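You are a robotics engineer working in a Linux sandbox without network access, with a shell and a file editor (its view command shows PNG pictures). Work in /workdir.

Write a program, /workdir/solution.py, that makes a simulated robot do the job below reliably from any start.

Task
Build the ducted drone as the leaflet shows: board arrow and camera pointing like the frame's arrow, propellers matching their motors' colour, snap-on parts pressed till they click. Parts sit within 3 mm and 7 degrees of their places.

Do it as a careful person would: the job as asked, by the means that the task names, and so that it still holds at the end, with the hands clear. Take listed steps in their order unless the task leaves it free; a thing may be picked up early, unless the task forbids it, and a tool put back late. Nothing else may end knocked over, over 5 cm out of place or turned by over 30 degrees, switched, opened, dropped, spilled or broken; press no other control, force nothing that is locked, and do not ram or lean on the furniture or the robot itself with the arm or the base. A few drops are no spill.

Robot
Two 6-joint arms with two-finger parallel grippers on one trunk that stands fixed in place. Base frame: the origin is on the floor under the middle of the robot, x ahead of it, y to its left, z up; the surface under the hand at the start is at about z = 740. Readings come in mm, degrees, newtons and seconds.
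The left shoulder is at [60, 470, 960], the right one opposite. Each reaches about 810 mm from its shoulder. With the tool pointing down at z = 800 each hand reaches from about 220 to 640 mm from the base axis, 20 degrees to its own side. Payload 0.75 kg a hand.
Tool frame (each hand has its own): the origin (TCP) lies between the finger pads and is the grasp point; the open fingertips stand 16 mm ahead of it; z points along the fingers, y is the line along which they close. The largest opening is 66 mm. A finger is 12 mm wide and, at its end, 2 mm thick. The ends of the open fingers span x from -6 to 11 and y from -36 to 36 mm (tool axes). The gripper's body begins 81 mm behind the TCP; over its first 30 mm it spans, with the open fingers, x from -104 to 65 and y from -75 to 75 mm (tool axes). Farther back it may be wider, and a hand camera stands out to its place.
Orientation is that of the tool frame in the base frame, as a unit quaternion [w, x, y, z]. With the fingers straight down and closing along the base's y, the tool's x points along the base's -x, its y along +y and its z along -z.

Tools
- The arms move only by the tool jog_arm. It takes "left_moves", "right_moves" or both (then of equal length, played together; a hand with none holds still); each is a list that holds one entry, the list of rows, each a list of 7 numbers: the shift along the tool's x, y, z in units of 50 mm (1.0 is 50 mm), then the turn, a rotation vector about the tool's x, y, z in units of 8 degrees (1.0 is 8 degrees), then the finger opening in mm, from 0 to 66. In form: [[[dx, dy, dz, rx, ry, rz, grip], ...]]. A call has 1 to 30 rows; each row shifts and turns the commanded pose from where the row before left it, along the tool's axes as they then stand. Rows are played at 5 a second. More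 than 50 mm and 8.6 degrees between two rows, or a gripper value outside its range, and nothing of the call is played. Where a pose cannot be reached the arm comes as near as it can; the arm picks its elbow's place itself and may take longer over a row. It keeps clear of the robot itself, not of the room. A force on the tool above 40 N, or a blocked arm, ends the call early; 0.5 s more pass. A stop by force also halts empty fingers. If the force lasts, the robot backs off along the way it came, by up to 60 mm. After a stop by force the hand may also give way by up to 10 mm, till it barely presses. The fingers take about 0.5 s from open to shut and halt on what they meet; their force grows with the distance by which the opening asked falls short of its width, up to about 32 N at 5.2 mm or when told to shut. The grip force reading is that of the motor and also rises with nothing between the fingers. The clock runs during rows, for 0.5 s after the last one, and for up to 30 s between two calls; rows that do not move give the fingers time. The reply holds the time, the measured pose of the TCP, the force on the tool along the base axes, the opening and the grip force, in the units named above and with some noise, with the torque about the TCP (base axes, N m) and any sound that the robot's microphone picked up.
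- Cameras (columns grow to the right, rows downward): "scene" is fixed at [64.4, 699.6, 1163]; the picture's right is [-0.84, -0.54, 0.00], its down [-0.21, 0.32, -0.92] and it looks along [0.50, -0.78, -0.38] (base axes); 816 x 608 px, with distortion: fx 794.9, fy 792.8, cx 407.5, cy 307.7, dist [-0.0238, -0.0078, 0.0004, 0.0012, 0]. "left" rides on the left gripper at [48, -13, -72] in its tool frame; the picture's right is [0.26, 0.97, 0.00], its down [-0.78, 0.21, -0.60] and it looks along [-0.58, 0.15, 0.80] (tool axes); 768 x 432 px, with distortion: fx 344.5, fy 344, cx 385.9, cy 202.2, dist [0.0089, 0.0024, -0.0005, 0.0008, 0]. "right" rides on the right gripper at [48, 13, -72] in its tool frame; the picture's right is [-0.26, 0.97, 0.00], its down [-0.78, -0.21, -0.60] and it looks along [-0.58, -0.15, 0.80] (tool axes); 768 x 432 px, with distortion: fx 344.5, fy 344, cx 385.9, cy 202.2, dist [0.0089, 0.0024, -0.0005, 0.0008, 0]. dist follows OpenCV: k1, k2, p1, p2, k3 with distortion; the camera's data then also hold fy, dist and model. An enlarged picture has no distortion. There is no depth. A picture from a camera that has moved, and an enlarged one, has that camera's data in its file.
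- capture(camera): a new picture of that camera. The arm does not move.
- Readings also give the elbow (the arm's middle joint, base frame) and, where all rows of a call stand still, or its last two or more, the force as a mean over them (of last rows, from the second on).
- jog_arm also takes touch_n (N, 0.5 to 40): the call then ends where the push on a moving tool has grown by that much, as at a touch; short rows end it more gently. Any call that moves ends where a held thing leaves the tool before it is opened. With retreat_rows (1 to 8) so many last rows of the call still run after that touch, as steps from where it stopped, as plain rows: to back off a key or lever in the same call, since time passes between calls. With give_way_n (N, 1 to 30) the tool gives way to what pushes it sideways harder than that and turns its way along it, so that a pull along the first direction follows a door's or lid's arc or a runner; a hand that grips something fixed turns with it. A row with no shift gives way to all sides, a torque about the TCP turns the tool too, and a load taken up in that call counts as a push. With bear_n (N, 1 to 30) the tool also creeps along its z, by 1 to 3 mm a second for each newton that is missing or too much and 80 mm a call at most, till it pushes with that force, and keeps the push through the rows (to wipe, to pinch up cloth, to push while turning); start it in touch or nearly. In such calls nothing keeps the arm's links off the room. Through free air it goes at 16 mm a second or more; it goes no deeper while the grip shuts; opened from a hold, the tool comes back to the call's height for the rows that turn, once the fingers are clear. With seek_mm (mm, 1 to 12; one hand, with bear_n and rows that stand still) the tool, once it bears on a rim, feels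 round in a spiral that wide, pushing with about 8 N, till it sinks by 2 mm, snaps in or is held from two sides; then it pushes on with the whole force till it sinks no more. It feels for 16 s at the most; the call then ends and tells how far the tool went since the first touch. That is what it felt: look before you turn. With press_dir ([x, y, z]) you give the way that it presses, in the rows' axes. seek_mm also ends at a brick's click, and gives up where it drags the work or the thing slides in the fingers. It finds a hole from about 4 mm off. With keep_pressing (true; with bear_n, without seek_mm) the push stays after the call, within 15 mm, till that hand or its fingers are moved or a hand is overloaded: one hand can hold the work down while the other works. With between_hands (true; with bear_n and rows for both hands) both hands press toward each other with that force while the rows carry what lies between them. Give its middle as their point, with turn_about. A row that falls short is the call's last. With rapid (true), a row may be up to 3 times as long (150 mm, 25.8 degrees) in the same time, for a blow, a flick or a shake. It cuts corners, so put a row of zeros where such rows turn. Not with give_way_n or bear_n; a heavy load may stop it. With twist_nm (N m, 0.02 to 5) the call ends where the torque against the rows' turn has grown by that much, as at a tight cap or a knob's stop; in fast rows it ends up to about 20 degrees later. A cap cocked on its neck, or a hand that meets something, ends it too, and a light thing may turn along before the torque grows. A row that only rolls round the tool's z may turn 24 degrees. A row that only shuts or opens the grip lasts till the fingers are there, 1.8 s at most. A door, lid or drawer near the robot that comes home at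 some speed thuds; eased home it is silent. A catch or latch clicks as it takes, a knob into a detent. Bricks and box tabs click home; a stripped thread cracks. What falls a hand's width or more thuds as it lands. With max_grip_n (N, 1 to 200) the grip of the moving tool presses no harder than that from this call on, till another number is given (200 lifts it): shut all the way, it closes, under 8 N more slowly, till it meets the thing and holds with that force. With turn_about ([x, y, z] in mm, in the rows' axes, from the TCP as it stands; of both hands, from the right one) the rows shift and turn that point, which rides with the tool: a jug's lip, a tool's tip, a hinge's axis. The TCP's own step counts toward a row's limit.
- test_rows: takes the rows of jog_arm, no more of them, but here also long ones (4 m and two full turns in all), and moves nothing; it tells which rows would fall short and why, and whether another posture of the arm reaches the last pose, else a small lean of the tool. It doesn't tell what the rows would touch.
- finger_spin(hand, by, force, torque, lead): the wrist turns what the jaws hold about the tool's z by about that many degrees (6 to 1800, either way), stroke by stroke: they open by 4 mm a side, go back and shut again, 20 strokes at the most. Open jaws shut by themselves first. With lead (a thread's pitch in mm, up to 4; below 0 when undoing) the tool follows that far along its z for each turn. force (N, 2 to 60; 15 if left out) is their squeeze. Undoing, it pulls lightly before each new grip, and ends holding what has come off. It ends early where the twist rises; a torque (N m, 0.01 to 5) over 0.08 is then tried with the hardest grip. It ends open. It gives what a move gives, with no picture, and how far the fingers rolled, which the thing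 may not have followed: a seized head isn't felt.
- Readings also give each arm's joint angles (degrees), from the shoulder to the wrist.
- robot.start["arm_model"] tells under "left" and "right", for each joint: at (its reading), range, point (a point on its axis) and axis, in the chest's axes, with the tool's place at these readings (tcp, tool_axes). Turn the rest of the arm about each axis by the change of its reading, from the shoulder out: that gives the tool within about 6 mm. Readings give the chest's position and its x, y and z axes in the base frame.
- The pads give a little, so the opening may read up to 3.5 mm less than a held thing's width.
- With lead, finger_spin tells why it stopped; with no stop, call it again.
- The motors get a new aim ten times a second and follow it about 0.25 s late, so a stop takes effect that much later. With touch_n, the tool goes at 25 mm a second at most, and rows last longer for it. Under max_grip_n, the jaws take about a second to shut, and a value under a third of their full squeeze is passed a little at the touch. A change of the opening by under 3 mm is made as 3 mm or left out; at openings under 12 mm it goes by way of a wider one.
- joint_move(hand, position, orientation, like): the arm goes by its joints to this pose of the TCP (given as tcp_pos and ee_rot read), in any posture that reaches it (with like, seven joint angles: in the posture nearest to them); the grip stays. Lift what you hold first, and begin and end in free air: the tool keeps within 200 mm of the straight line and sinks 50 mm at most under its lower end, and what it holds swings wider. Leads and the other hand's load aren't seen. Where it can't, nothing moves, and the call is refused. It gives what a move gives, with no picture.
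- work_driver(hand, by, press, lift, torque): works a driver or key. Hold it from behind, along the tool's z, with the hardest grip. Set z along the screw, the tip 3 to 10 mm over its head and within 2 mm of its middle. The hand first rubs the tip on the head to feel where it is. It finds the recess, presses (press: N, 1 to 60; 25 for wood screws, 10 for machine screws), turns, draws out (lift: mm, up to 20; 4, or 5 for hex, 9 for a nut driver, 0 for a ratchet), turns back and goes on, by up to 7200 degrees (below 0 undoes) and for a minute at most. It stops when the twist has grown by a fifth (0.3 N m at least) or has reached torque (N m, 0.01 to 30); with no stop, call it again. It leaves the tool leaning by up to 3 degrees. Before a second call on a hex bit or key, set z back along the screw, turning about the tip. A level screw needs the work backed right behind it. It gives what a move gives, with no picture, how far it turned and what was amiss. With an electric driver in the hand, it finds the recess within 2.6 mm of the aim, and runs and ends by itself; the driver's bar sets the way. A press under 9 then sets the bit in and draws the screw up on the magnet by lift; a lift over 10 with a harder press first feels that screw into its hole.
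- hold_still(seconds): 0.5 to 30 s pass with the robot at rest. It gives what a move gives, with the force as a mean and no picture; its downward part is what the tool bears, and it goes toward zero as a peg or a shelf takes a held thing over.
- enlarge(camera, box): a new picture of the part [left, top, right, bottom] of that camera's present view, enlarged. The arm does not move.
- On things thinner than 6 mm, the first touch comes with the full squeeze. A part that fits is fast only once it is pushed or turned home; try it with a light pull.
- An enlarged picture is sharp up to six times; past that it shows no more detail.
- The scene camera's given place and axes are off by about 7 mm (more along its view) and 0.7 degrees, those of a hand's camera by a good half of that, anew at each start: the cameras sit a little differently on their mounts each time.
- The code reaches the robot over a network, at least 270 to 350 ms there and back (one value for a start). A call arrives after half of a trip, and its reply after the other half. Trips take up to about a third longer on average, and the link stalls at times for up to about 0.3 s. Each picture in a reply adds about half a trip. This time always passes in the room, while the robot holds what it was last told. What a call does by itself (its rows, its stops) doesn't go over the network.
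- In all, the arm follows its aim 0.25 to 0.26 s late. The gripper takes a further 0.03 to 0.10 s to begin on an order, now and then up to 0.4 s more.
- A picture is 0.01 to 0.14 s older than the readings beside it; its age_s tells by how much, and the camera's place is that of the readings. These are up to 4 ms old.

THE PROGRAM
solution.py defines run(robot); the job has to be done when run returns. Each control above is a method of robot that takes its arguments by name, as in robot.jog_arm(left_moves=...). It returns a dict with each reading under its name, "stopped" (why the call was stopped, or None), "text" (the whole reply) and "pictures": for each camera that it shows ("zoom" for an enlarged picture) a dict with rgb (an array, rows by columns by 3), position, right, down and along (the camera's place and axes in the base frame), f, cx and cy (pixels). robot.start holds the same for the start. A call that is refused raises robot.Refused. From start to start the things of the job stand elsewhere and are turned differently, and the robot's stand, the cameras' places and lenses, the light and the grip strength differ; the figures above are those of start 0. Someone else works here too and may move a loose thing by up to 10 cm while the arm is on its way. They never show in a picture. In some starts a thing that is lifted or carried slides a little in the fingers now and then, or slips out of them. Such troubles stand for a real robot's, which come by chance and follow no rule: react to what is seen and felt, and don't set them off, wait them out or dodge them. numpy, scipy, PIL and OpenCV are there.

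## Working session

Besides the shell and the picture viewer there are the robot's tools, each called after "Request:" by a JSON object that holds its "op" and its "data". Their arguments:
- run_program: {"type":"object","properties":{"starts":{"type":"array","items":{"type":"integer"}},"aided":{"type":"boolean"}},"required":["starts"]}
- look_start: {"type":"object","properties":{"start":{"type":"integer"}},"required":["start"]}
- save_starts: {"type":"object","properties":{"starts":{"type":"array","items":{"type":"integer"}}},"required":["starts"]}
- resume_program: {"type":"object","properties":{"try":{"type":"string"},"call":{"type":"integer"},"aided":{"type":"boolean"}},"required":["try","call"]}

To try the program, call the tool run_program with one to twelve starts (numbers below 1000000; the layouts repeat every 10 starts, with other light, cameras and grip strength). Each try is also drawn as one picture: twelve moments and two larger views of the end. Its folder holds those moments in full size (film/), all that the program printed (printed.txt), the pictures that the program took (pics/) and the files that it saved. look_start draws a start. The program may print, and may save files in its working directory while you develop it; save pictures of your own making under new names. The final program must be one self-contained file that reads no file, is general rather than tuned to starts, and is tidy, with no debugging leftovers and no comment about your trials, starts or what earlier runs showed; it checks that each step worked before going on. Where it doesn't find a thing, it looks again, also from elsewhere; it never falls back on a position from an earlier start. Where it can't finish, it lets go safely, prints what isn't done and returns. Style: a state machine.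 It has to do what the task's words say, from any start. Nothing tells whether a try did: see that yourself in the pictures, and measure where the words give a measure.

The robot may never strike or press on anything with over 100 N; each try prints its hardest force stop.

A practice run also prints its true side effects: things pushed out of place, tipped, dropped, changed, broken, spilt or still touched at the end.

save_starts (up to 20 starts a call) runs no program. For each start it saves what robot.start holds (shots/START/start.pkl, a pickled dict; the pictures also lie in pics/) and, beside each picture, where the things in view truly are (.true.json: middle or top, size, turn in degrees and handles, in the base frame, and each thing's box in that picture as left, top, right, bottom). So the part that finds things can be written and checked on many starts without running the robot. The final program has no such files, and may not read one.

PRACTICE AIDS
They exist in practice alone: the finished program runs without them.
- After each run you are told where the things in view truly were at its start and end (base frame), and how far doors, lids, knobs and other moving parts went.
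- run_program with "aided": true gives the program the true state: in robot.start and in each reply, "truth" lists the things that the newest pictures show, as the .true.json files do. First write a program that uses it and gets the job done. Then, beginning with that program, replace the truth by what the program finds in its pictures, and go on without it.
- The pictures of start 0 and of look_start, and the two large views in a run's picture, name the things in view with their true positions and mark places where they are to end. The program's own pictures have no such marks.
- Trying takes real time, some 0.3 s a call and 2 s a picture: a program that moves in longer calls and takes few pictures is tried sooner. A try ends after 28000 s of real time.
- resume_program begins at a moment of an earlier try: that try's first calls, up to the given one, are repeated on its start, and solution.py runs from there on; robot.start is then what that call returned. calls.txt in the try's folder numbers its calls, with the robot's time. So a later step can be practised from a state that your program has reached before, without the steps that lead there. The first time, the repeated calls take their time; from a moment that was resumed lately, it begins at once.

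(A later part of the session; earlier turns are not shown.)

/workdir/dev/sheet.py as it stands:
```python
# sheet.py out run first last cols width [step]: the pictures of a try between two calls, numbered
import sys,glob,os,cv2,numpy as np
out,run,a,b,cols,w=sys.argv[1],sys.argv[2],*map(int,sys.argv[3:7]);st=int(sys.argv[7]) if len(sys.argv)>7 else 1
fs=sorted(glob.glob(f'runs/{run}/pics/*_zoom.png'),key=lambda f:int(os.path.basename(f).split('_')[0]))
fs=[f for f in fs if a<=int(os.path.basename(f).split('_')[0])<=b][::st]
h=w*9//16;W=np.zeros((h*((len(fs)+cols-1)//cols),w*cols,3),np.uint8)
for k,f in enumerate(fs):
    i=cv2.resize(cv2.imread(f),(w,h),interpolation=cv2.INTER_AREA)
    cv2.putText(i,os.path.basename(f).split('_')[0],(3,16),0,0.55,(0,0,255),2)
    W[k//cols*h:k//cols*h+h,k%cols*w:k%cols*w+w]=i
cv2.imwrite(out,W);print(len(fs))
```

View /workdir/runs/034_start6144/film.png

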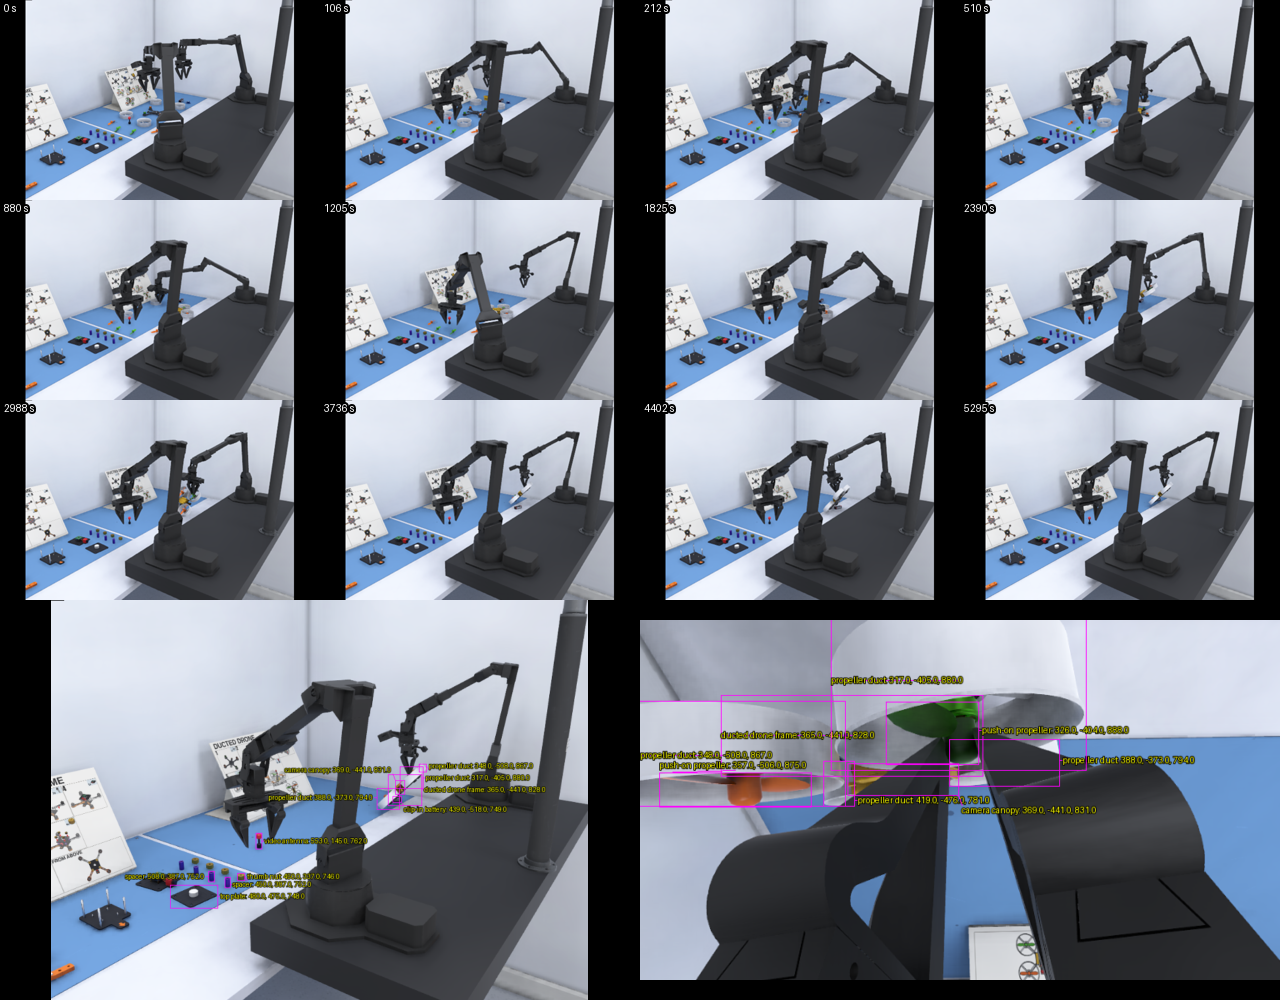

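```bash
cd /workdir; sed -n 1,54p src/k_job.py; sed -n 205,612p src/k_job.py
```

```text
# ---------------------------------------------------------------- moving with care

def hand_cloud(bench, hand):
    """The gripper and what it carries, in the tool's axes."""
    load = [carry(inverse(hand.pose()), cloud[::4]) for cloud in clouds(bench.load(hand))]
    return np.concatenate([GRIPPER_CLOUD, spread_apart(FINGER_CLOUDS, hand.opening),
                           spread_apart(KNUCKLE_CLOUDS, hand.opening), *load])


def ground(bench, hand):
    """The relief of what a hand does not carry."""
    return Relief(clouds(part for part in bench.parts if part not in bench.load(hand)), 12)


def travel(bench, hand, goal, clearance=10.0, rest=3):
    """Go up, over everything that lies in between and down to a pose."""
    load, relief, body = bench.load(hand), ground(bench, hand), hand_cloud(bench, hand)
    start, end = hand.pose(), goal
    route = [start] + hand.route(start, end, 15)
    needed = np.array([T[2, 3] + clearance - relief.clearance(carry(T, body), 0) for T in route])
    height = max(needed.max(), min(start[2, 3], end[2, 3]))
    corners = [shifted(T, UP * max(0, height - T[2, 3])) for T in (start, end)]
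    commands = [hand.command_for(hand.reading_for(T), 1) for T in corners]
    if corners[0][2, 3] > start[2, 3] + 2:
        checked(hand.climb(UP * (corners[0][2, 3] - start[2, 3]), 10 if load else 20))
    if not hand.command_known:
        hand.anchor(commands[0])
    poses = hand.route(hand.command, commands[1], 22 if load else 35)
    poses += poses[-1:] + hand.route(commands[1], hand.command_for(hand.reading_for(end), -1), 15)
    checked(hand.play(poses, rest))


def viewpoint(bench, hand, point, distance, rolls, flat=0.0):
    """A free pose from which a hand sees a point between its fingertips, or None. flat turns the view toward level."""
    eye, relief, body = hand.mount[:3, 3], ground(bench, hand), hand_cloud(bench, hand)
    outward = turn(UP * hand.bearing(point)) @ -SIDEWAYS
    for extra, lean, roll in itertools.product((0, 40), (0, 12, 24, -12, 36, -24, -36), rolls):
        sight = eye + (distance + extra) * unit(FINGERTIPS - eye)
        T = hand.posed(point, roll, outward * lean * DEG) @ pose(rotation=turn(-SIDEWAYS * flat)) @ pose(-sight)
        cloud = carry(T, body)
        if (tool_lean(T) < 40 * DEG and hand.reaches(T, 2) and cloud[:, 0].min() > ROBOT_FRONT + 10
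                and relief.clearance(cloud, CLUTTER) > 15):
            return T
    return None


# ---------------------------------------------------------------- choosing what to do next

HANDOVER = np.array([320.0, 0.0])  # both hands reach this point with upright fingers
SITE = np.array([410.0, -175.0])  # the right hand reaches all of a drone that stands about here
PUSHED = 100.0  # someone else may move a loose part this far


class Errand:

class Job:
    """The state machine. Each state is a method that does one thing, checks it and returns the next state."""

    PATIENCE = 130  # errands and setbacks, after which the job is given up

    def __init__(self, robot):
        self.bench, self.refused = Bench(robot), robot.Refused
        self.plan, self.left, self.right = Planner(self.bench), self.bench.left, self.bench.right
        self.frame, self.errand, self.active = self.plan.frame, None, None
        self.lookouts, self.unsure, self.suspicion, self.calibrated = [], [], None, False
        self.effort, self.fruitless, self.inspections = 0, 0, 0

    def run(self, state=None):
        state = state or self.calibrate
        while state:
            try:
                state = state()
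            except (Trouble, self.refused, ValueError, cv2.error) as trouble:
                print("Setback:", trouble)
                self.effort += 1
                spare = self.PATIENCE + 10 - self.effort
                state = self.recover if spare > 0 else self.abandon if spare > -3 else None
        missing = [seat.kind.name for seat in self.plan.open_seats()]
        print("Not done: " + ", ".join(missing) if missing else "The drone is built.")

    def park(self, hand):
        travel(self.bench, hand, hand.posed(np.array([330, hand.shoulder[1] * 0.85, TABLE + 170])), rest=0)

    def use(self, hand):
        """Only one hand at a time is over the work."""
        if self.active not in (None, hand):
            self.park(self.active)
        self.active = hand
        return hand

    def look_from(self, hand, point, distance, rolls, flat=0.0):
        """Bring a hand to where it sees a point. False if there is no such place."""
        if not self.bench.held_by(hand):
            hand.opening = OPEN
        T = viewpoint(self.bench, hand, point, distance, rolls, flat)
        if T is not None:
            travel(self.bench, self.use(hand), T)
        return T is not None

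    # -- finding the parts

    def calibrate(self):
        for hand in (self.left, self.right):
            for height, roll in ((200, 0), (230, 25), (170, -25), (170, 60), (200, -60)):
                hand.anchor(hand.posed(np.array([330, hand.shoulder[1] * 0.85, TABLE + height]), roll * DEG))
                if hand.calibrate():
                    break
            else:
                print(f"The {hand.side} camera does not show the fingers.")
                return None
        self.calibrated = True
        return self.search

    def search(self):
        """List the places to look at: first where the missing parts were last, then all the bench, twice."""
        places = [part.last_place for part in self.bench.lost if part.last_place is not None]
        grid = [(470, y) for y in (-400, -260, -120, 60, 200)] + [(630, y) for y in (200, 60, -260, -400)]
        grid += [(350, y) for y in (-400, -260, -120, 60, 200)]
        self.lookouts = [(place, 230, roll) for roll in (0, 70, -70) for place in places]
        self.lookouts += [(np.array([x, y, TABLE]), 270, roll) for roll in (0, 45) for x, y in grid]
        return self.survey

    def survey(self):
        if not self.bench.lost:
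            self.fruitless = 0
            return self.choose
        if not self.lookouts:
            self.fruitless += 1
            print("Not found:", ", ".join(part.kind.name for part in self.bench.lost))
            return self.search if self.fruitless < 2 else self.give_up
        point, distance, roll = self.lookouts.pop(0)
        for part in self.bench.lost:
            part.fallen |= roll != 0
        rolls = (roll + 30 * self.fruitless + np.array([0, 25, -25])) * DEG
        hand = self.left if point[1] > 10 else self.right
        if self.look_from(hand, point, distance, rolls):
            self.suspicion = self.bench.discover(hand)
        return self.confirm if self.suspicion else self.survey

    def confirm(self):
        """Look from a second side at what may be a fallen part."""
        hand, (part, suspects), self.suspicion = self.active, self.suspicion, None
        roll = hand.attitude(hand.pose())[0]
        rolls = roll - np.sign(roll + 1e-9) * np.array([80, 55, -55, 30]) * DEG
        self.look_from(hand, carry(suspects[0][1], part.kind.middle), 200, rolls)
        self.bench.confirm(hand, part, suspects)
        return self.survey

    def miss(self, part, fallen=False):
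        """A part is not where it should be."""
        self.bench.lose(part, fallen or not part.standing)
        return self.search

    def distrust(self):
        """Something may have been pushed into the hand's way, so the loose parts round about are to be seen again."""
        place, own = self.errand.hand.pose()[:3, 3], self.errand.part
        self.unsure = [part for part in self.plan.loose() if part is not own
                       and norm((part.place() - place)[:2]) < PUSHED + part.kind.radius + own.kind.radius]

    def review(self):
        """See whether a part is still in its place, unless another lies over it."""
        part = self.unsure.pop()
        hand = self.left if part.place()[1] > 10 else self.right
        if (part in self.plan.loose() and not self.bench.covered(part)
                and self.look_from(hand, part.middle(), 200, np.array([0, 25, -25]) * DEG)
                and not self.bench.observe(hand, part, wide=True)):
            return self.miss(part)
        return self.choose

    def orient(self):
        """Look along a part to tell its front from its back."""
        hand, part = self.errand.hand, self.errand.part
        for swing, flat in ((0, 20), (30, 20), (-30, 20), (0, 0), (90, 10), (180, 10)):
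            roll = wrap(hand.bearing(part.place()) - yaw_of(part.pose()), np.pi) + swing * DEG
            if not self.look_from(hand, part.middle(), 160 + 0.5 * part.kind.radius, [wrap(roll)], flat * DEG):
                continue
            if not self.bench.observe(hand, part, wide=True):
                return self.miss(part)
            self.bench.orient(hand, part)
            if part.oriented:
                return self.choose
        return self.miss(part, fallen=True)

    def choose(self):
        if self.bench.held_by(self.left) + self.bench.held_by(self.right):
            return self.put_away
        if self.unsure:
            return self.review
        for seat, part in itertools.product(self.plan.open_seats(), self.plan.loose()):
            if seat.clicked and part.kind is seat.kind and seat.holds(self.plan.on_frame(part)):
                seat.take(part, self.frame)
        if not self.plan.open_seats():
            return self.inspect
        self.effort += 1
        if self.effort >= self.PATIENCE:
            return self.give_up
        self.errand = self.plan.next_errand()
        if self.errand is None:
            self.bench.squeeze += 1
            return self.choose if self.bench.squeeze <= 4 else self.give_up
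        part = self.errand.part
        return self.orient if not part.oriented and (part.standing or self.errand.seat) else self.approach

    # -- taking a part

    def way_to_grip(self):
        return grasping(self.errand.hand, self.errand.part.pose(), self.errand.grip)

    def approach(self):
        hand, part, grip = self.use(self.errand.hand), self.errand.part, self.errand.grip
        hand.opening = OPEN if part.standing else min(grip.opening + 20, OPEN)
        travel(self.bench, hand, self.way_to_grip().tool(APPROACH))
        self.way_to_grip().line_up(APPROACH)
        if not self.bench.observe(hand, part, wide=True):
            part.failed_grips.append(grip)
            return self.miss(part)
        return self.grasp if Room(self.bench, part).allows(hand, part.pose() @ grip.tool, grip, 0) else self.choose

    def grasp(self):
        hand, part, grip, seat = self.errand.hand, self.errand.part, self.errand.grip, self.errand.seat
        hand.opening = grip.opening
        hand.sounds.clear()
        if len(part.failed_grips) > 1:
            self.distrust()
        part.failed_grips.append(grip)
        self.way_to_grip().line_up(34)
        self.way_to_grip().glide(26)
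        if not self.bench.observe(hand, part):
            raise Trouble(f"the {part.kind.name} was lost from sight")
        for _ in range(3):
            if self.way_to_grip().glide(12)[1] < 2.5:
                break
            self.way_to_grip().line_up(28)
        far, aside = self.way_to_grip().glide(0)
        if far > 2.5 or aside > 2.5:
            raise Trouble(f"the fingers did not get down round the {part.kind.name}")
        checked(hand.grip(0))
        if not grip.width - 4.5 < hand.width < grip.width + 2:
            raise Trouble(f"the {part.kind.name} was missed")
        part.failed_grips.clear()
        seated = seat and seat.holds(self.plan.on_frame(part))
        part.attach(hand, grip.held, spread((1.2, 0.3, 1.2), (2, 3, 3)))
        if seat and not seated:
            seat.clicked = False
        return self.press if seated else self.carry

    # -- carrying it

    def feels_load(self):
        return self.errand.hand.width > self.errand.grip.width - 4.5

    def look_at_load(self):
        """A part that is bound for a seat has to be seen. For the table it will do that the fingers feel it."""
        hand, part = self.errand.hand, self.errand.part
        part.doubt(0.4, 1)
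        seen = self.feels_load() and self.bench.observe(hand, part)
        if not seen and (self.errand.seat or not self.feels_load() or hand.width < SHUT):
            raise Trouble(f"the {part.kind.name} is not seen in the hand")

    def look_at_frame(self, doubt=0.3, without=None):
        self.frame.doubt(doubt, 0.7 * doubt)
        if not self.bench.observe(self.right, self.frame, without):
            self.bench.lose(self.frame)
            raise Trouble("the frame is not where it was")

    def way_down(self):
        """The way of the part in the hand to its seat or its spot."""
        hand, part, seat = self.errand.hand, self.errand.part, self.errand.seat
        if not seat:
            fingers = carry(self.errand.spot @ inverse(part.local()), spread_apart(FINGER_CLOUDS, hand.width))
            spot = shifted(self.errand.spot, UP * max(TABLE + 2 - fingers[:, 2].min(), 0))
            return Way(hand, spot, part.local(), entry=1)
        return Way(hand, self.frame.pose() @ seat.pose_held(part.local()), part.local(), entry=seat.engage)

    def fits_down(self):
        """Whether the hand can follow the part down, as that now sits in it."""
        return Room(self.bench, self.errand.part).allows(self.errand.hand, self.way_down().tool(3), self.errand.grip, 0)

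    def carry(self):
        way = self.way_down()
        self.errand.tries += 1
        if self.errand.tries > 8 or not self.fits_down():
            return self.put_away
        travel(self.bench, way.hand, way.tool(way.entry + 30))
        way.line_up(way.entry + 30)
        self.look_at_load()
        if not self.fits_down():
            return self.put_away
        return self.align if self.errand.seat else self.set_down

    def put_away(self):
        """Take the part in the hand to a free spot, clear of what may block its seat, to be gripped afresh."""
        hand, part, grip = self.use(self.errand.hand), self.errand.part, self.errand.grip
        self.distrust()
        spot = self.plan.spot_for(hand, Room(self.bench, part), grip, part.local(), away=190 * bool(self.errand.seat))
        self.errand = Errand(hand, part, grip, spot=self.plan.any_spot(hand, part) if spot is None else spot)
        travel(self.bench, hand, self.way_down().tool(30))
        return self.set_down

    # -- putting it down

    def let_go(self, holder):
        hand, part = self.errand.hand, self.errand.part
        place = part.pose()
        for opening in [self.errand.grip.opening, 0] * 3 * self.errand.clung + [self.errand.grip.opening]:
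            hand.grip(opening)
        self.bench.squeeze = 0
        if holder is not None:
            part.attach(holder, inverse(holder.pose()) @ place, spread(1.5, 2))
        elif lean_of(place) < 8 * DEG:
            part.stand(place)
        else:
            part.attach(None, place, spread(10, 10))
        checked(hand.climb(-APPROACH * hand.pose()[:3, 2]))
        hand.grip(OPEN)

    def set_down(self):
        hand, part, held = self.errand.hand, self.errand.part, self.errand.part.local()
        self.way_down().line_up(14)
        if self.way_down().glide(-0.3)[0] > 3:
            self.way_down().glide(-0.3)
        self.let_go(None)
        if part.standing and self.bench.observe(hand, part, wide=True):
            return self.search
        hand.grip(0)
        if hand.width > SHUT and self.errand.tries < 8:
            part.attach(hand, held, spread(2, 5))
            self.errand.clung = True
            return self.carry
        hand.grip(OPEN)
        if part.standing:
            self.distrust()
        return self.miss(part, fallen=True)

    def align(self):
        seat = self.errand.seat
        self.look_at_frame()
        self.way_down().line_up(seat.engage + 24)
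        self.way_down().glide(seat.engage + 13)
        self.look_at_load()
        self.look_at_frame()
        far, aside = self.way_down().glide(seat.engage + 2)
        if far > seat.engage + 4 or aside > 0.9 + 0.1 * self.errand.tries:
            return self.carry
        far, _ = self.way_down().glide(-3, guided=seat.engage - 2)
        return self.press if far < seat.engage - 2 or self.right.clicked() else self.carry

    def fast(self):
        """Whether the errand's part has clicked home."""
        hand, seat = self.errand.hand, self.errand.seat
        if seat and hand.sounds:
            seat.clicked = hand.clicked()
        return bool(seat and seat.clicked)

    def press(self):
        hand, seat, part = self.right, self.errand.seat, self.errand.part
        for _ in range(0 if seat.kind is BOARD else 7):
            if hand.clicked() or norm(hand.force) > 34 or hand.bear(4, part.local()):
                break
        seat.presses += 1
        hand.play(hand.route(hand.command, hand.command_for(hand.read, 0), 8), 2)
        if not self.fast():
            self.look_at_load()
            if self.way_down().standing()[0] > 2.5:
                return self.carry
        self.let_go(self.frame)
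        return self.check

    def check(self):
        seat, part = self.errand.seat, self.errand.part
        if self.fast():
            part.attach(self.frame, seat.pose_for(part.local()), spread(0.7, 1.2))
        self.look_at_frame(2, without=part)
        if not self.bench.observe(self.right, part):
            return self.miss(part)
        if seat.holds(part.local()) and (seat.clicked or seat.kind is BOARD or seat.presses > 2):
            seat.take(part, self.frame)
        else:
            part.attach(None, part.pose(), spread(2, 2))
            part.oriented = not part.kind.lookalikes
        return self.choose

    # -- setbacks and the end

    def recover(self):
        """Keep what is still in the hand; else free the fingers and draw back."""
        if not self.calibrated or self.active is None:
            return self.search if self.calibrated else self.calibrate
        hand = self.active
        for part in self.bench.held_by(hand):
            if self.fast() and self.way_down().standing()[0] < 8:
                self.let_go(self.frame)
                return self.check
            if self.errand.seat and (self.fast() or self.frame in self.bench.lost) and self.frame_hangs():
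                return self.carry
            if self.feels_load() and "left the tool" not in (hand.reply["stopped"] or ""):
                seen = self.bench.observe(hand, part)
                if seen or hand.width > SHUT:
                    checked(hand.climb(np.clip(TABLE + 150 - hand.pose()[2, 3], 1, 25) * UP))
                    return self.search if self.bench.lost else self.carry if seen else self.put_away
            self.bench.lose(part, fallen=True)
        if hand.opening < hand.width + 5:
            hand.grip(hand.width + 10)
        checked(hand.climb(-APPROACH * hand.pose()[:3, 2]))
        return self.search

    def frame_hangs(self):
        """Whether the frame has come up with the part in the hand. If so, the errand is now to put the frame back."""
        hand, part, seat, last = self.errand.hand, self.errand.part, self.errand.seat, self.frame.pose()
        self.frame.attach(hand, part.local() @ inverse(seat.pose_held(part.local())), spread(1.5, 3))
        if not self.bench.observe(hand, self.frame):
            self.frame.stand(last, 3, 2)
            return False
        if self.frame in self.bench.lost:
            self.bench.find(self.frame)
        seat.take(part, self.frame)
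        seat.clicked = self.frame.oriented = True
        self.errand = Errand(hand, self.frame, self.errand.grip, spot=self.plan.site)
        return True

    def inspect(self):
        """See, from one side or another, that every part still sits on its seat. The board is hidden."""
        unseen = [seat for seat in self.plan.seats if seat.kind is not BOARD]
        self.inspections += 1
        for roll in (0, 80, -80, 140):
            if not unseen or not self.look_from(self.right, self.frame.place() + 25 * UP, 230, [roll * DEG]):
                continue
            self.look_at_frame(2)
            for seat in list(unseen):
                seat.part.doubt(1.5, 3)
                if self.bench.observe(self.right, seat.part) and seat.holds(seat.part.local()):
                    unseen.remove(seat)
                seat.take(seat.part, self.frame)
        for seat in unseen if self.inspections < 3 else ():
            self.bench.lose(seat.part, fallen=True)
            seat.part = None
        return self.search if self.bench.lost else self.finish

    def give_up(self):
        return self.put_away if self.active and self.bench.held_by(self.active) else self.finish

    def abandon(self):
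        """With no orderly way left: lower what the hand holds where it is, and let go."""
        hand = self.active
        if hand and self.bench.held_by(hand):
            room = ground(self.bench, hand).clearance(carry(hand.pose(), hand_cloud(self.bench, hand)), 0)
            hand.play(hand.route(hand.command, shifted(hand.command, -max(room - 3, 0) * UP), 8), 2, touch_n=10)
            self.let_go(None)
        return self.finish

    def finish(self):
        if self.active:
            self.park(self.active)
        return None


def run(robot):
    Job(robot).run()
```

```bash
cd /workdir; ls runs/034_start6144/pics/*.png | xargs -n1 basename | cut -d_ -f1 | sort -n | awk '$1>1100 && $1<1350' | tr '\n' ' '; echo; sed -n 1120,1250p runs/034_start6144/calls.txt | awk '{printf "%s:%s:%s ", $1,$2,$4}'; python3 dev/sheet.py /tmp/a.png 034_start6144 1140 1322 6 320
```

```text
1101 1102 1109 1110 1131 1132 1137 1142 1164 1176 1180 1187 1206 1207 1218 1219 1220 1239 1240 1241 1244 1251 1273 1274 1276 1279 1283 1305 1306 1307 1308 1309 1310 1314 1316 1317 1318 1319 1322 1323 1324 1325 1327 1328 1329 1331 1333 1334 1335 1336 1339 1340 1341 1342 1346 1347 1349 
1120:1816.0:enlarge 1121:1817.5:jog_arm 1122:1818.8:jog_arm 1123:1820.1:jog_arm 1124:1821.4:jog_arm 1125:1822.7:jog_arm 1126:1823.9:jog_arm 1127:1825.2:jog_arm 1128:1826.5:jog_arm 1129:1827.8:jog_arm 1130:1829.0:jog_arm 1131:1830.4:jog_arm 1132:1831.7:jog_arm 1133:1833.0:jog_arm 1134:1834.8:jog_arm 1135:1837.2:jog_arm 1136:1842.5:jog_arm 1137:1845.2:jog_arm 1138:1845.5:enlarge 1139:1846.1:enlarge 1140:1849.2:jog_arm 1141:1850.5:jog_arm 1142:1851.8:jog_arm 1143:1853.0:jog_arm 1144:1854.3:jog_arm 1145:1855.6:jog_arm 1146:1856.9:jog_arm 1147:1858.2:jog_arm 1148:1859.5:jog_arm 1149:1860.8:jog_arm 1150:1861.2:enlarge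 1151:1861.7:enlarge 1152:1862.5:enlarge 1153:1864.4:jog_arm 1154:1865.7:jog_arm 1155:1867.0:jog_arm 1156:1868.3:jog_arm 1157:1869.6:jog_arm 1158:1870.9:jog_arm 1159:1872.1:jog_arm 1160:1873.4:jog_arm 1161:1874.7:jog_arm 1162:1876.0:jog_arm 1163:1877.3:jog_arm 1164:1879.0:jog_arm 1165:1880.6:jog_arm 1166:1882.3:jog_arm 1167:1884.6:jog_arm 1168:1886.5:jog_arm 1169:1888.6:jog_arm 1170:1890.5:jog_arm 1171:1890.8:enlarge 1172:1891.9:enlarge 1173:1892.5:enlarge 1174:1895.2:jog_arm 1175:1897.9:jog_arm 1176:1898.3:enlarge 1177:1901.2:jog_arm 1178:1902.5:jog_arm 1179:1903.8:jog_arm 1180:1905.1:jog_arm 1181:1906.4:jog_arm 1182:1907.7:jog_arm 1183:1908.1:enlarge 1184:1909.6:jog_arm 1185:1910.9:jog_arm 1186:1912.2:jog_arm 1187:1913.5:jog_arm 1188:1914.8:jog_arm 1189:1916.1:jog_arm 1190:1917.4:jog_arm 1191:1918.7:jog_arm 1192:1920.0:jog_arm 1193:1921.3:jog_arm 1194:1922.6:jog_arm 1195:1923.9:jog_arm 1196:1925.2:jog_arm 1197:1927.1:jog_arm 1198:1928.8:jog_arm 1199:1930.2:jog_arm 1200:1932.0:jog_arm 1201:1934.5:jog_arm 1202:1935.6:joint_move 1203:1939.9:jog_arm 1204:1940.3:enlarge 1205:1941.3:enlarge 1206:1955.0:jog_arm 1207:1955.4:enlarge 1208:1964.5:jog_arm 1209:1967.2:jog_arm 1210:1967.6:enlarge 1211:1970.7:jog_arm 1212:1972.0:jog_arm 1213:1973.3:jog_arm 1214:1973.6:enlarge 1215:1975.1:jog_arm 1216:1976.4:jog_arm 1217:1977.7:jog_arm 1218:1979.0:jog_arm 1219:1980.3:jog_arm 1220:1981.6:jog_arm 1221:1982.8:jog_arm 1222:1984.2:jog_arm 1223:1985.4:jog_arm 1224:1986.7:jog_arm 1225:1988.0:jog_arm 1226:1989.3:jog_arm 1227:1990.6:jog_arm 1228:1991.9:jog_arm 1229:1993.2:jog_arm 1230:1994.5:jog_arm 1231:1995.8:jog_arm 1232:1997.7:jog_arm 1233:1999.2:jog_arm 1234:2001.5:jog_arm 1235:2004.2:jog_arm 1236:2004.5:enlarge 1237:2005.2:enlarge 1238:2006.2:enlarge 1239:2008.8:enlarge 1240:2009.8:enlarge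 1241:2024.6:enlarge 1242:2026.5:jog_arm 1243:2031.2:jog_arm 1244:2031.7:enlarge 1245:2036.3:jog_arm 1246:2036.7:enlarge 1247:2037.5:enlarge 1248:2068.0:enlarge 1249:2098.6:enlarge 1250:2135.2:jog_arm 32
```

View /tmp/a.png

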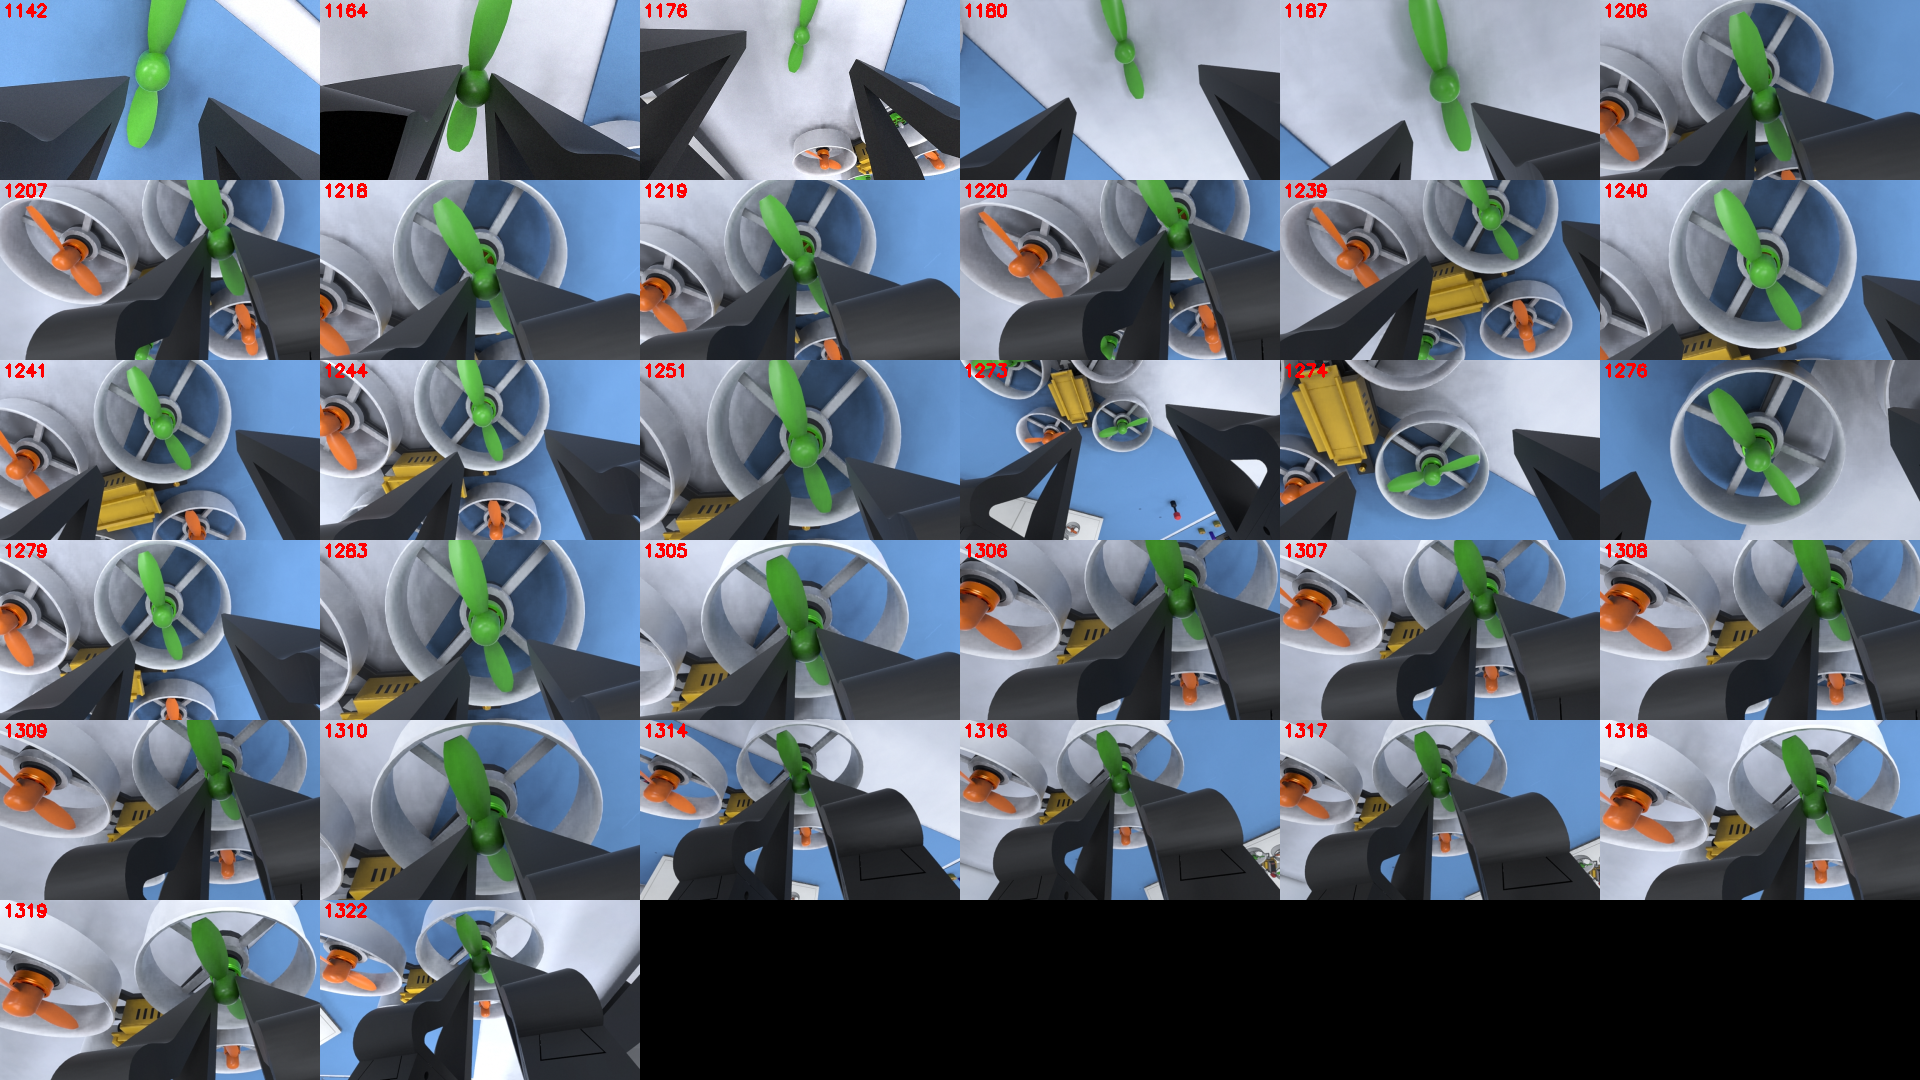

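```bash
cd /workdir; wc -l src/*; cat dev/x_res.py; cat dev/x_log.py; grep -n "class Seat" -A62 src/*.py | cut -d- -f3- | cut -c1-125
```

```text
    97 src/a_geometry.py
    81 src/b_shape.py
   151 src/c_models.py
   284 src/d_vision.py
    54 src/e_belief.py
   155 src/f_arm.py
   242 src/g_parts.py
   107 src/h_hand.py
   350 src/i_bench.py
   168 src/j_plan.py
   608 src/k_job.py
  2297 total
RESUME=('/workdir/runs/022_start23/state_1222.pkl','recover')
# ---- development logging (not part of the final program)
import pickle, time, traceback, sys, os
np.set_printoptions(precision=2, suppress=True, linewidth=200)
_U=np.array([1,1,1,DEG,DEG,DEG]); _LOG=dict(n=0,calls=0,items=[],truth={},fits=[],moves=[])
DROPS=globals().get('DROPS',{})
_Fit=Fit
class Fit(_Fit):
    def __init__(s,view,members,guess,covariance,others,up,*a,**k):
        _Fit.__init__(s,view,members,guess,covariance,others,up,*a,**k);s.guess=guess;s.args=(members,covariance,others,up);_LOG['fits'].append(s)
def _draw(view,fit,label):
    im=np.clip(view.rgb,0,255).astype(np.uint8)[...,::-1].copy()
    if fit is not None and hasattr(fit,'outline'):
        for p,h in zip(fit.outline.pixels,fit.hits): cv2.circle(im,(int(p[0]*8),int(p[1]*8)),6,(0,255,0) if h>.35 else (255,0,255),-1,cv2.LINE_AA,3)
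    cv2.putText(im,label,(4,18),0,.6,(0,255,255),2,cv2.LINE_AA);return im
_NAMES={id(k.shape):k.name for k in KINDS}
for _s in (-1,1): _NAMES[id(FINGERS[_s])]=('finger',_s);_NAMES[id(KNUCKLES[_s])]=('knuckle',_s)
_track=Bench.track
def _t(s,hand,view,part,span=0.0,*a,**k):
    _LOG['fits']=[];ok=_track(s,hand,view,part,span,*a,**k);fs=_LOG['fits'];_LOG['n']+=1;n=_LOG['n']
    f=max(fs,key=lambda f:f.quality,default=None);where='hand' if part.holder is hand else 'table' if part.holder is None else 'on'
    lab=f"{n} c{_LOG['calls']} {hand.side[0]} {part.kind.name} {where} {'ok' if ok else 'FAIL'} "+'/'.join(f'{g.quality:.2f}' for g in fs)
    if f is not None:
        st=gap(f.pose,f.guess);R=hand.camera()[:3,:3];C=R@f.covariance[:3,:3]@R.T
        print(f"  [{lab}] n={f.count} span={span} step",R@st[:3],R@st[3:]/DEG,'sd',np.sqrt(np.diag(C)),f"m={st@np.linalg.solve(f.args[1],st):.0f}",*(('held',gap(part.local(),_JOB.errand.grip.held)/_U) if where=='hand' else ()))
        _LOG['items'].append(dict(n=n,call=view.call,gains=hand.gains,kind=part.kind.name,where=where,ok=ok,pose=f.pose,guess=f.guess,cov=f.args[1],up=f.args[3],q=f.quality,count=f.count,side=hand.side,
            members=[(_NAMES.get(id(a)),T) for a,T in f.args[0]],others=[(_NAMES.get(id(a)),T) for a,T in f.args[2]]))
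    else: print(f"  [{lab}]")
    cv2.imwrite(f'v{n:03d}.jpg',_draw(view,f,lab),[cv2.IMWRITE_JPEG_QUALITY,88]);return ok
Bench.track=_t
_pic=Hand.picture
def _p(s,*a,**k):
    v=_pic(s,*a,**k);v.call=_LOG['calls'];return v
Hand.picture=_p
_scan=scan
_cal=Hand.calibrate
def _c(s):
    _LOG['fits']=[];r=_cal(s);fs=_LOG['fits'];n=len(fs)//4
    print('  CAL',s.side,r,sorted({f'{b.quality:.1f}/{a.quality:.1f}/{a.pose[2,3]:.0f}' for a,b in zip(fs[2:3*n:3],fs[3*n:])})[::-1][:4],s.belief[s,'mount']/_U);return r
Hand.calibrate=_c
def _near(part,T):
    c=carry(T,part.kind.middle);key=part.kind.name.split()[-1]
    ts=[t for t in _LOG['truth'].values() if key in t['name'] and (key=='duct' or 'duct' not in t['name'].split())]
    t=min(ts,key=lambda t:norm(c-t['centre']),default=None)
    return f"at {c.round()} lean {lean_of(T)/DEG:.0f}"+(f" | truth {t['centre']} tilt {t['tilt']}" if t else '')
_try=Bench.try_pose
def _tp(s,hand,view,part,*a):
    _LOG['fits']=[];r=_try(s,hand,view,part,*a);_LOG.setdefault('trials',[]).append((r[0],r[1],_LOG['fits'][-1],view));return r
Bench.try_pose=_tp
def _report(name):
    g=getattr(Bench,name)
    def f(s,hand,part,x):
        _LOG['trials']=[];t0=time.process_time();_save(_JOB,f"state_{_LOG['calls']}_{name}.pkl");pickle.dump(x,open(f"arg_{_LOG['calls']}_{name}.pkl",'wb'));r=g(s,hand,part,x)
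        for view in dict.fromkeys(t[3] for t in _LOG['trials']):
            ts=sorted([t for t in _LOG['trials'] if t[3] is view],key=lambda t:-t[0]);_LOG['n']+=1;q,T,fit,_=ts[0]
            lab=f"{_LOG['n']} c{view.call} {name} {part.kind.name} "+' '.join(f'{t[0]:.2f}/{lean_of(t[1])/DEG:.0f}' for t in ts[:5])
            print(f"  HUNT [{lab}]",_near(part,T),f'cpu {time.process_time()-t0:.0f}');cv2.imwrite(f"v{_LOG['n']:03d}.jpg",_draw(view,fit,lab),[cv2.IMWRITE_JPEG_QUALITY,88])
        if name=='confirm': print('  areas',_LOG.get('areas'))
        if name=='confirm': print('  HUNT ->',_near(part,part.pose()) if part in s.parts else 'rejected')
        return r
    setattr(Bench,name,f)
_report('suspect');_report('confirm')
_mp=Bench.mispainted
def _m(s,hand,view,part,poses):
    r=_mp(s,hand,view,part,poses);_LOG['areas']=[f'{a:.2f}/{lean_of(T)/DEG:.0f}' for a,T in zip((r-r.min())/500,poses)];return r
Bench.mispainted=_m
_or=Bench.orient
def _o(s,hand,part):
    _or(s,hand,part);print('   votes',part.kind.name,_LOG['areas'],part.oriented)
Bench.orient=_o
_take=Seat.take
def _tk(s,part,frame):
    if s.part is None: print('   seated',part.kind.name,s.clicked,np.array(s.miss(inverse(frame.pose())@part.pose())))
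    _take(s,part,frame)
Seat.take=_tk
_ex=Bench.examine
def _e(s,*a):
    _LOG['ex']=True;r=_ex(s,*a);_LOG['ex']=False;return r
Bench.examine=_e
_glide=Way.glide
def _g(w,height,**k):
    c=_LOG['calls'];tr=[];st=w.standing
    def s2():
        far,a=st();b=turn(-w.hand.bearing(w.goal[:3,3])*UP)@a;tr.append(f"{far:.1f}({b[0]:.1f},{b[1]:.1f})");return far,a
    w.standing=s2;r=_glide(w,height,**k)
    print(f"   glide to {height:.1f} c{c}:",' '.join(tr),'ang',gap(w.goal,w.hand.pose()@w.probe)[3:]/DEG);return r
Way.glide=_g
_bear=Arm.bear
def _b(s,force,probe):
    a=s.read;r=_bear(s,force,probe);Rm=turn(-UP*s.bearing(a[:3,3]))
    print(f"   bear c{_LOG['calls']} moved",Rm@gap(s.read,a)[:3],'F',Rm@np.array(s.reply.get(s.side+'_mean force') or s.reply[s.side+'_force']),s.width,s.sounds);return r
Arm.bear=_b
def _reg():
    R={k:v for k,v in globals().items() if isinstance(v,type) and v.__module__==Job.__module__}
    for k in KINDS:
        R[k.name]=k
        for i,g in enumerate(k.grips): R[f'{k.name}/{i}']=g
    return R
def _save(job,path):
    ids={id(v):k for k,v in _reg().items()}
    class P(pickle.Pickler):
        def persistent_id(s,o): return 'robot' if isinstance(o,_R) else 'array' if isinstance(o,np.ndarray) and o.size>200000 else ids.get(id(o))
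    P(open(path,'wb')).dump(job)
def _load(path,robot):
    R=dict(_reg(),robot=robot,array=None)
    class U(pickle.Unpickler):
        def persistent_load(s,k): return R[k]
        def find_class(s,m,n): return getattr(robot,'Refused',Trouble) if n.endswith('Refused') else globals()[n] if n in globals() and not m.startswith(('numpy','scipy')) else pickle.Unpickler.find_class(s,m,n)
    return U(open(path,'rb')).load()
class _R:
    def __init__(s,r): s.r=r;s.start=r.start;s.Refused=r.Refused
    def __getattr__(s,n):
        def f(**k):
            key=next((a for a in k if a.endswith('_moves')),None);left=_LOG.get('drop')
            if key and left is not None and _LOG['state'] in('carry','align','put_away') and k[key][0][0][6]==0:
                rows=k[key][0];_LOG['drop']-=sum(norm(r[:3])*50 for r in rows)
                if _LOG['drop']<0:
                    i=int(np.searchsorted(np.cumsum([norm(r[:3])*50 for r in rows]),left));w=min(_JOB.active.width+9,66);_LOG['drop']=None
                    up=_JOB.active.read[2,:3]*_RNG.uniform(*globals().get('LIFT',(0,0)))/150;tw=_RNG.normal(0,globals().get('TWIST',0),2)/24
                    rows=rows[:i]+[[*up.tolist(),*tw.clip(-.7,.7).tolist(),0,0]]*3+[r[:6]+[w] for r in (rows[i:i+2]+[[0]*7]*3)[:4]]
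                    s.r.jog_arm(**{key:[rows[-30:]]});o=dict(s.r.jog_arm(**{key:[[[0]*7]*3]}));_LOG['calls']+=2;o['stopped']='INJECTED: the held thing left the tool'
                    print(f"  !c{_LOG['calls']} drop",_JOB.errand.part.kind.name,_JOB.errand.part.place().round());return o
            o=getattr(s.r,n)(**k);_LOG['calls']+=1
            if o.get('truth'): _LOG['truth']={(t['name'],tuple(t['centre'])):t for t in o['truth']}
            if n!='enlarge':
                ex=[l for l in o['text'].split('\n') if l.strip() and not l.strip().startswith(('t:','left_','right_','chest','stops so far','right joints','left joints'))]
                if ex or o['stopped']: print(f"  !c{_LOG['calls']}",o['stopped'],ex)
                _LOG['moves'].append((_LOG['calls'],n,k,{a:b for a,b in o.items() if a not in('pictures','truth','text')}))
            return o
        return f
def _wrap(name):
    g=getattr(Job,name)
    def f(s):
        e=s.errand;x='';_LOG['state']=name
        if time.process_time()>globals().get('CPU',700) or _LOG['calls']>globals().get('CALLS',2600): raise RuntimeError('Error: dev limit')
        if name=='grasp':
            _LOG['drop']=None
            if _RNG.random()<DROPS.get(e.part.kind.name.split()[-1],0) and _LOG.setdefault('drops',[]).count(e.part.kind.name.split()[-1])<(3 if e.part.kind.count>1 else 2):
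                goal=(s.frame.pose()@e.seat.place if e.seat else e.spot)[:3,3];d=norm((goal-e.part.place())[:2])
                _LOG['drop']=_RNG.uniform(25,d+150+110*bool(e.seat));_LOG['drops'].append(e.part.kind.name.split()[-1])
        if name=='approach':
            t=e.part.pose()@e.grip.tool;r,l=e.hand.attitude(t)
            x=f"{e.hand.side} {e.part.kind.name} at {e.part.place()[:2]} roll {r/DEG:.0f} lean {norm(l)/DEG:.0f} cost {e.grip.cost:.1f} q {(e.hand.solve(t)/DEG).round()} -> {'seat' if e.seat else (e.spot[:2,3],round(lean_of(e.spot)/DEG))}"+(f" TUMBLED {lean_of(e.part.pose())/DEG:.0f} w {e.grip.width} slack {Room(s.bench,e.part).slack(e.hand,t,e.grip):.1f}" if not e.part.standing else '')
        if name=='choose' and not _LOG.get('shown'):
            _LOG['shown']=1;print([(p.kind.name[:6],*p.place()[:2].round().tolist(),round(yaw_of(p.pose())/DEG+90)) for p in s.bench.parts])
        if name in('choose','align','press','check','inspect','recover'): _save(s,f"state_{_LOG['calls']}.pkl")
        print(f"{name.upper()} c{_LOG['calls']} t={s.right.reply['t']} cpu={time.process_time():.0f} {x}");return g(s)
    f.__name__=name;setattr(Job,name,f)
for _n in 'calibrate survey choose approach grasp carry set_down align press check finish recover inspect confirm orient review put_away give_up abandon'.split():
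    if hasattr(Job,_n): _wrap(_n)
def run(robot):
    global _JOB,_RNG
    _RNG=np.random.default_rng(int(abs(robot.start.get('right_tcp_pos',[0])[0]*10+[*robot.start['pictures'].values(),dict(position=[0])][0]['position'][0]*100)))
    so=sys.stdout;sys.stdout=open('log.txt','w',buffering=1)
    try:
        if 'RESUME' in globals():
            _JOB=_load(RESUME[0],_R(robot));_LOG['calls']=int(RESUME[0].split('_')[-1][:-4]);_JOB.run(getattr(_JOB,RESUME[1]))
        else: _JOB=Job(_R(robot));_JOB.run()
    except Exception: traceback.print_exc(file=sys.stdout)
    for h in (_JOB.left,_JOB.right): print(h.side,_JOB.bench.belief[h,'joints']/DEG)
    sys.stdout.close();sys.stdout=so
    pickle.dump(dict(items=_LOG['items'],moves=_LOG['moves']),open('log.pkl','wb'))
    L=open('log.txt').read().split('\n');print('\n'.join(l[:160] for l in L if 'Setback' in l and 'INJ' not in l or 'is built' in l or 'No grip' in l or 'Not found' in l or 'Error' in l or 'Refused' in l or 'ot done' in l)[-700:])
src/g_parts.py:159:class Seat:
    """A place on the frame. Its part is free above engage mm, and is held with the tool turned by tool_yaw."""

    def __init__(self, step, kind, x, y, z, engage, tool_yaw=180):
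        self.step, self.kind, self.place = step, kind, pose((x, y, z))
        self.engage, self.tool_yaw = engage, tool_yaw * DEG
        self.grips = [grip for grip in kind.grips if grip.fitting and abs(self.swing(grip.tool)[1]) < 0.01]
        self.part, self.clicked, self.presses = None, False, 0

    def swing(self, tool):
        """For a tool's pose in the part's axes: the turn of the part on its seat, and what that leaves of tool_yaw."""
        wanted = wrap(self.tool_yaw - yaw_of(tool @ pose(rotation=DOWN)))
        rest = wrap(wanted, self.kind.period) if self.kind.period else 0.0
        return wanted - rest, rest

    def pose_held(self, held):
        """This place, in the one of its like turns that suits the hand for a part that sits so in it."""
        return self.place @ level(0, 0, 0, self.swing(inverse(held))[0])

    def pose_for(self, T):
        """This place, in the one of its like turns that is nearest to a pose on the frame."""
        period = self.kind.period
        return self.place @ level(0, 0, 0, yaw_of(T) - wrap(yaw_of(T), period) if period else yaw_of(T))

    def miss(self, T):
        """How far a pose on the frame is from this place: sideways and upward in mm, and turned in degrees."""
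        step = gap(T, self.pose_for(T))
        return norm(step[:2]), step[2], norm(step[3:]) / DEG

    def holds(self, T):
        """Whether a pose on the frame counts as this place. After a click, the picture need not agree as closely."""
        return max(self.miss(T) / np.array([2.2, 2.2, 5])) < (2 if self.clicked else 1)

    def take(self, part, frame):
        yaw = yaw_of(inverse(frame.pose()) @ part.pose())
        self.part = part
        part.attach(frame, self.place @ level(0, 0, 0, yaw), spread(0.1, 0.3))


def leaflet():
    """The seats in the order of the leaflet's steps."""
    return [Seat(2, BOARD, 0, 0, 10, 6.5), Seat(3, CANOPY, 0, 0, 4, 8),
            *[Seat(4, DUCT, x, y, 4, 17) for (x, y), _ in MOTORS],
            *[Seat(5, PROPELLERS[colour], x, y, 21, 8, 90) for (x, y), colour in MOTORS],
            Seat(6, BATTERY, 0, 0, 28, 5), Seat(7, ANTENNA, -49, 0, 4, 9.5)]


class Part:
    """A part whose pose is believed relative to its holder: the table (None), a hand or the frame."""

    def __init__(self, kind, belief):
        self.kind, self.belief, self.holder, self.anchor, self.standing = kind, belief, None, np.eye(4), False
        self.oriented, self.last_place, self.fallen, self.failed_grips = not kind.lookalikes, None, False, []

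    def attach(self, holder, anchor, covariance):
        self.holder, self.anchor, self.standing = holder, anchor, False
        self.belief.reset(self, covariance)

    def stand(self, T, shift=25, angle=10):
        """Put the part upright on the table under a pose, with this much doubt about its place and turn."""
        self.attach(None, self.kind.standing(T[0, 3], T[1, 3], yaw_of(T)),
                    spread((shift, shift, 0.3), (0.15, 0.15, angle)))
        self.standing = True
```

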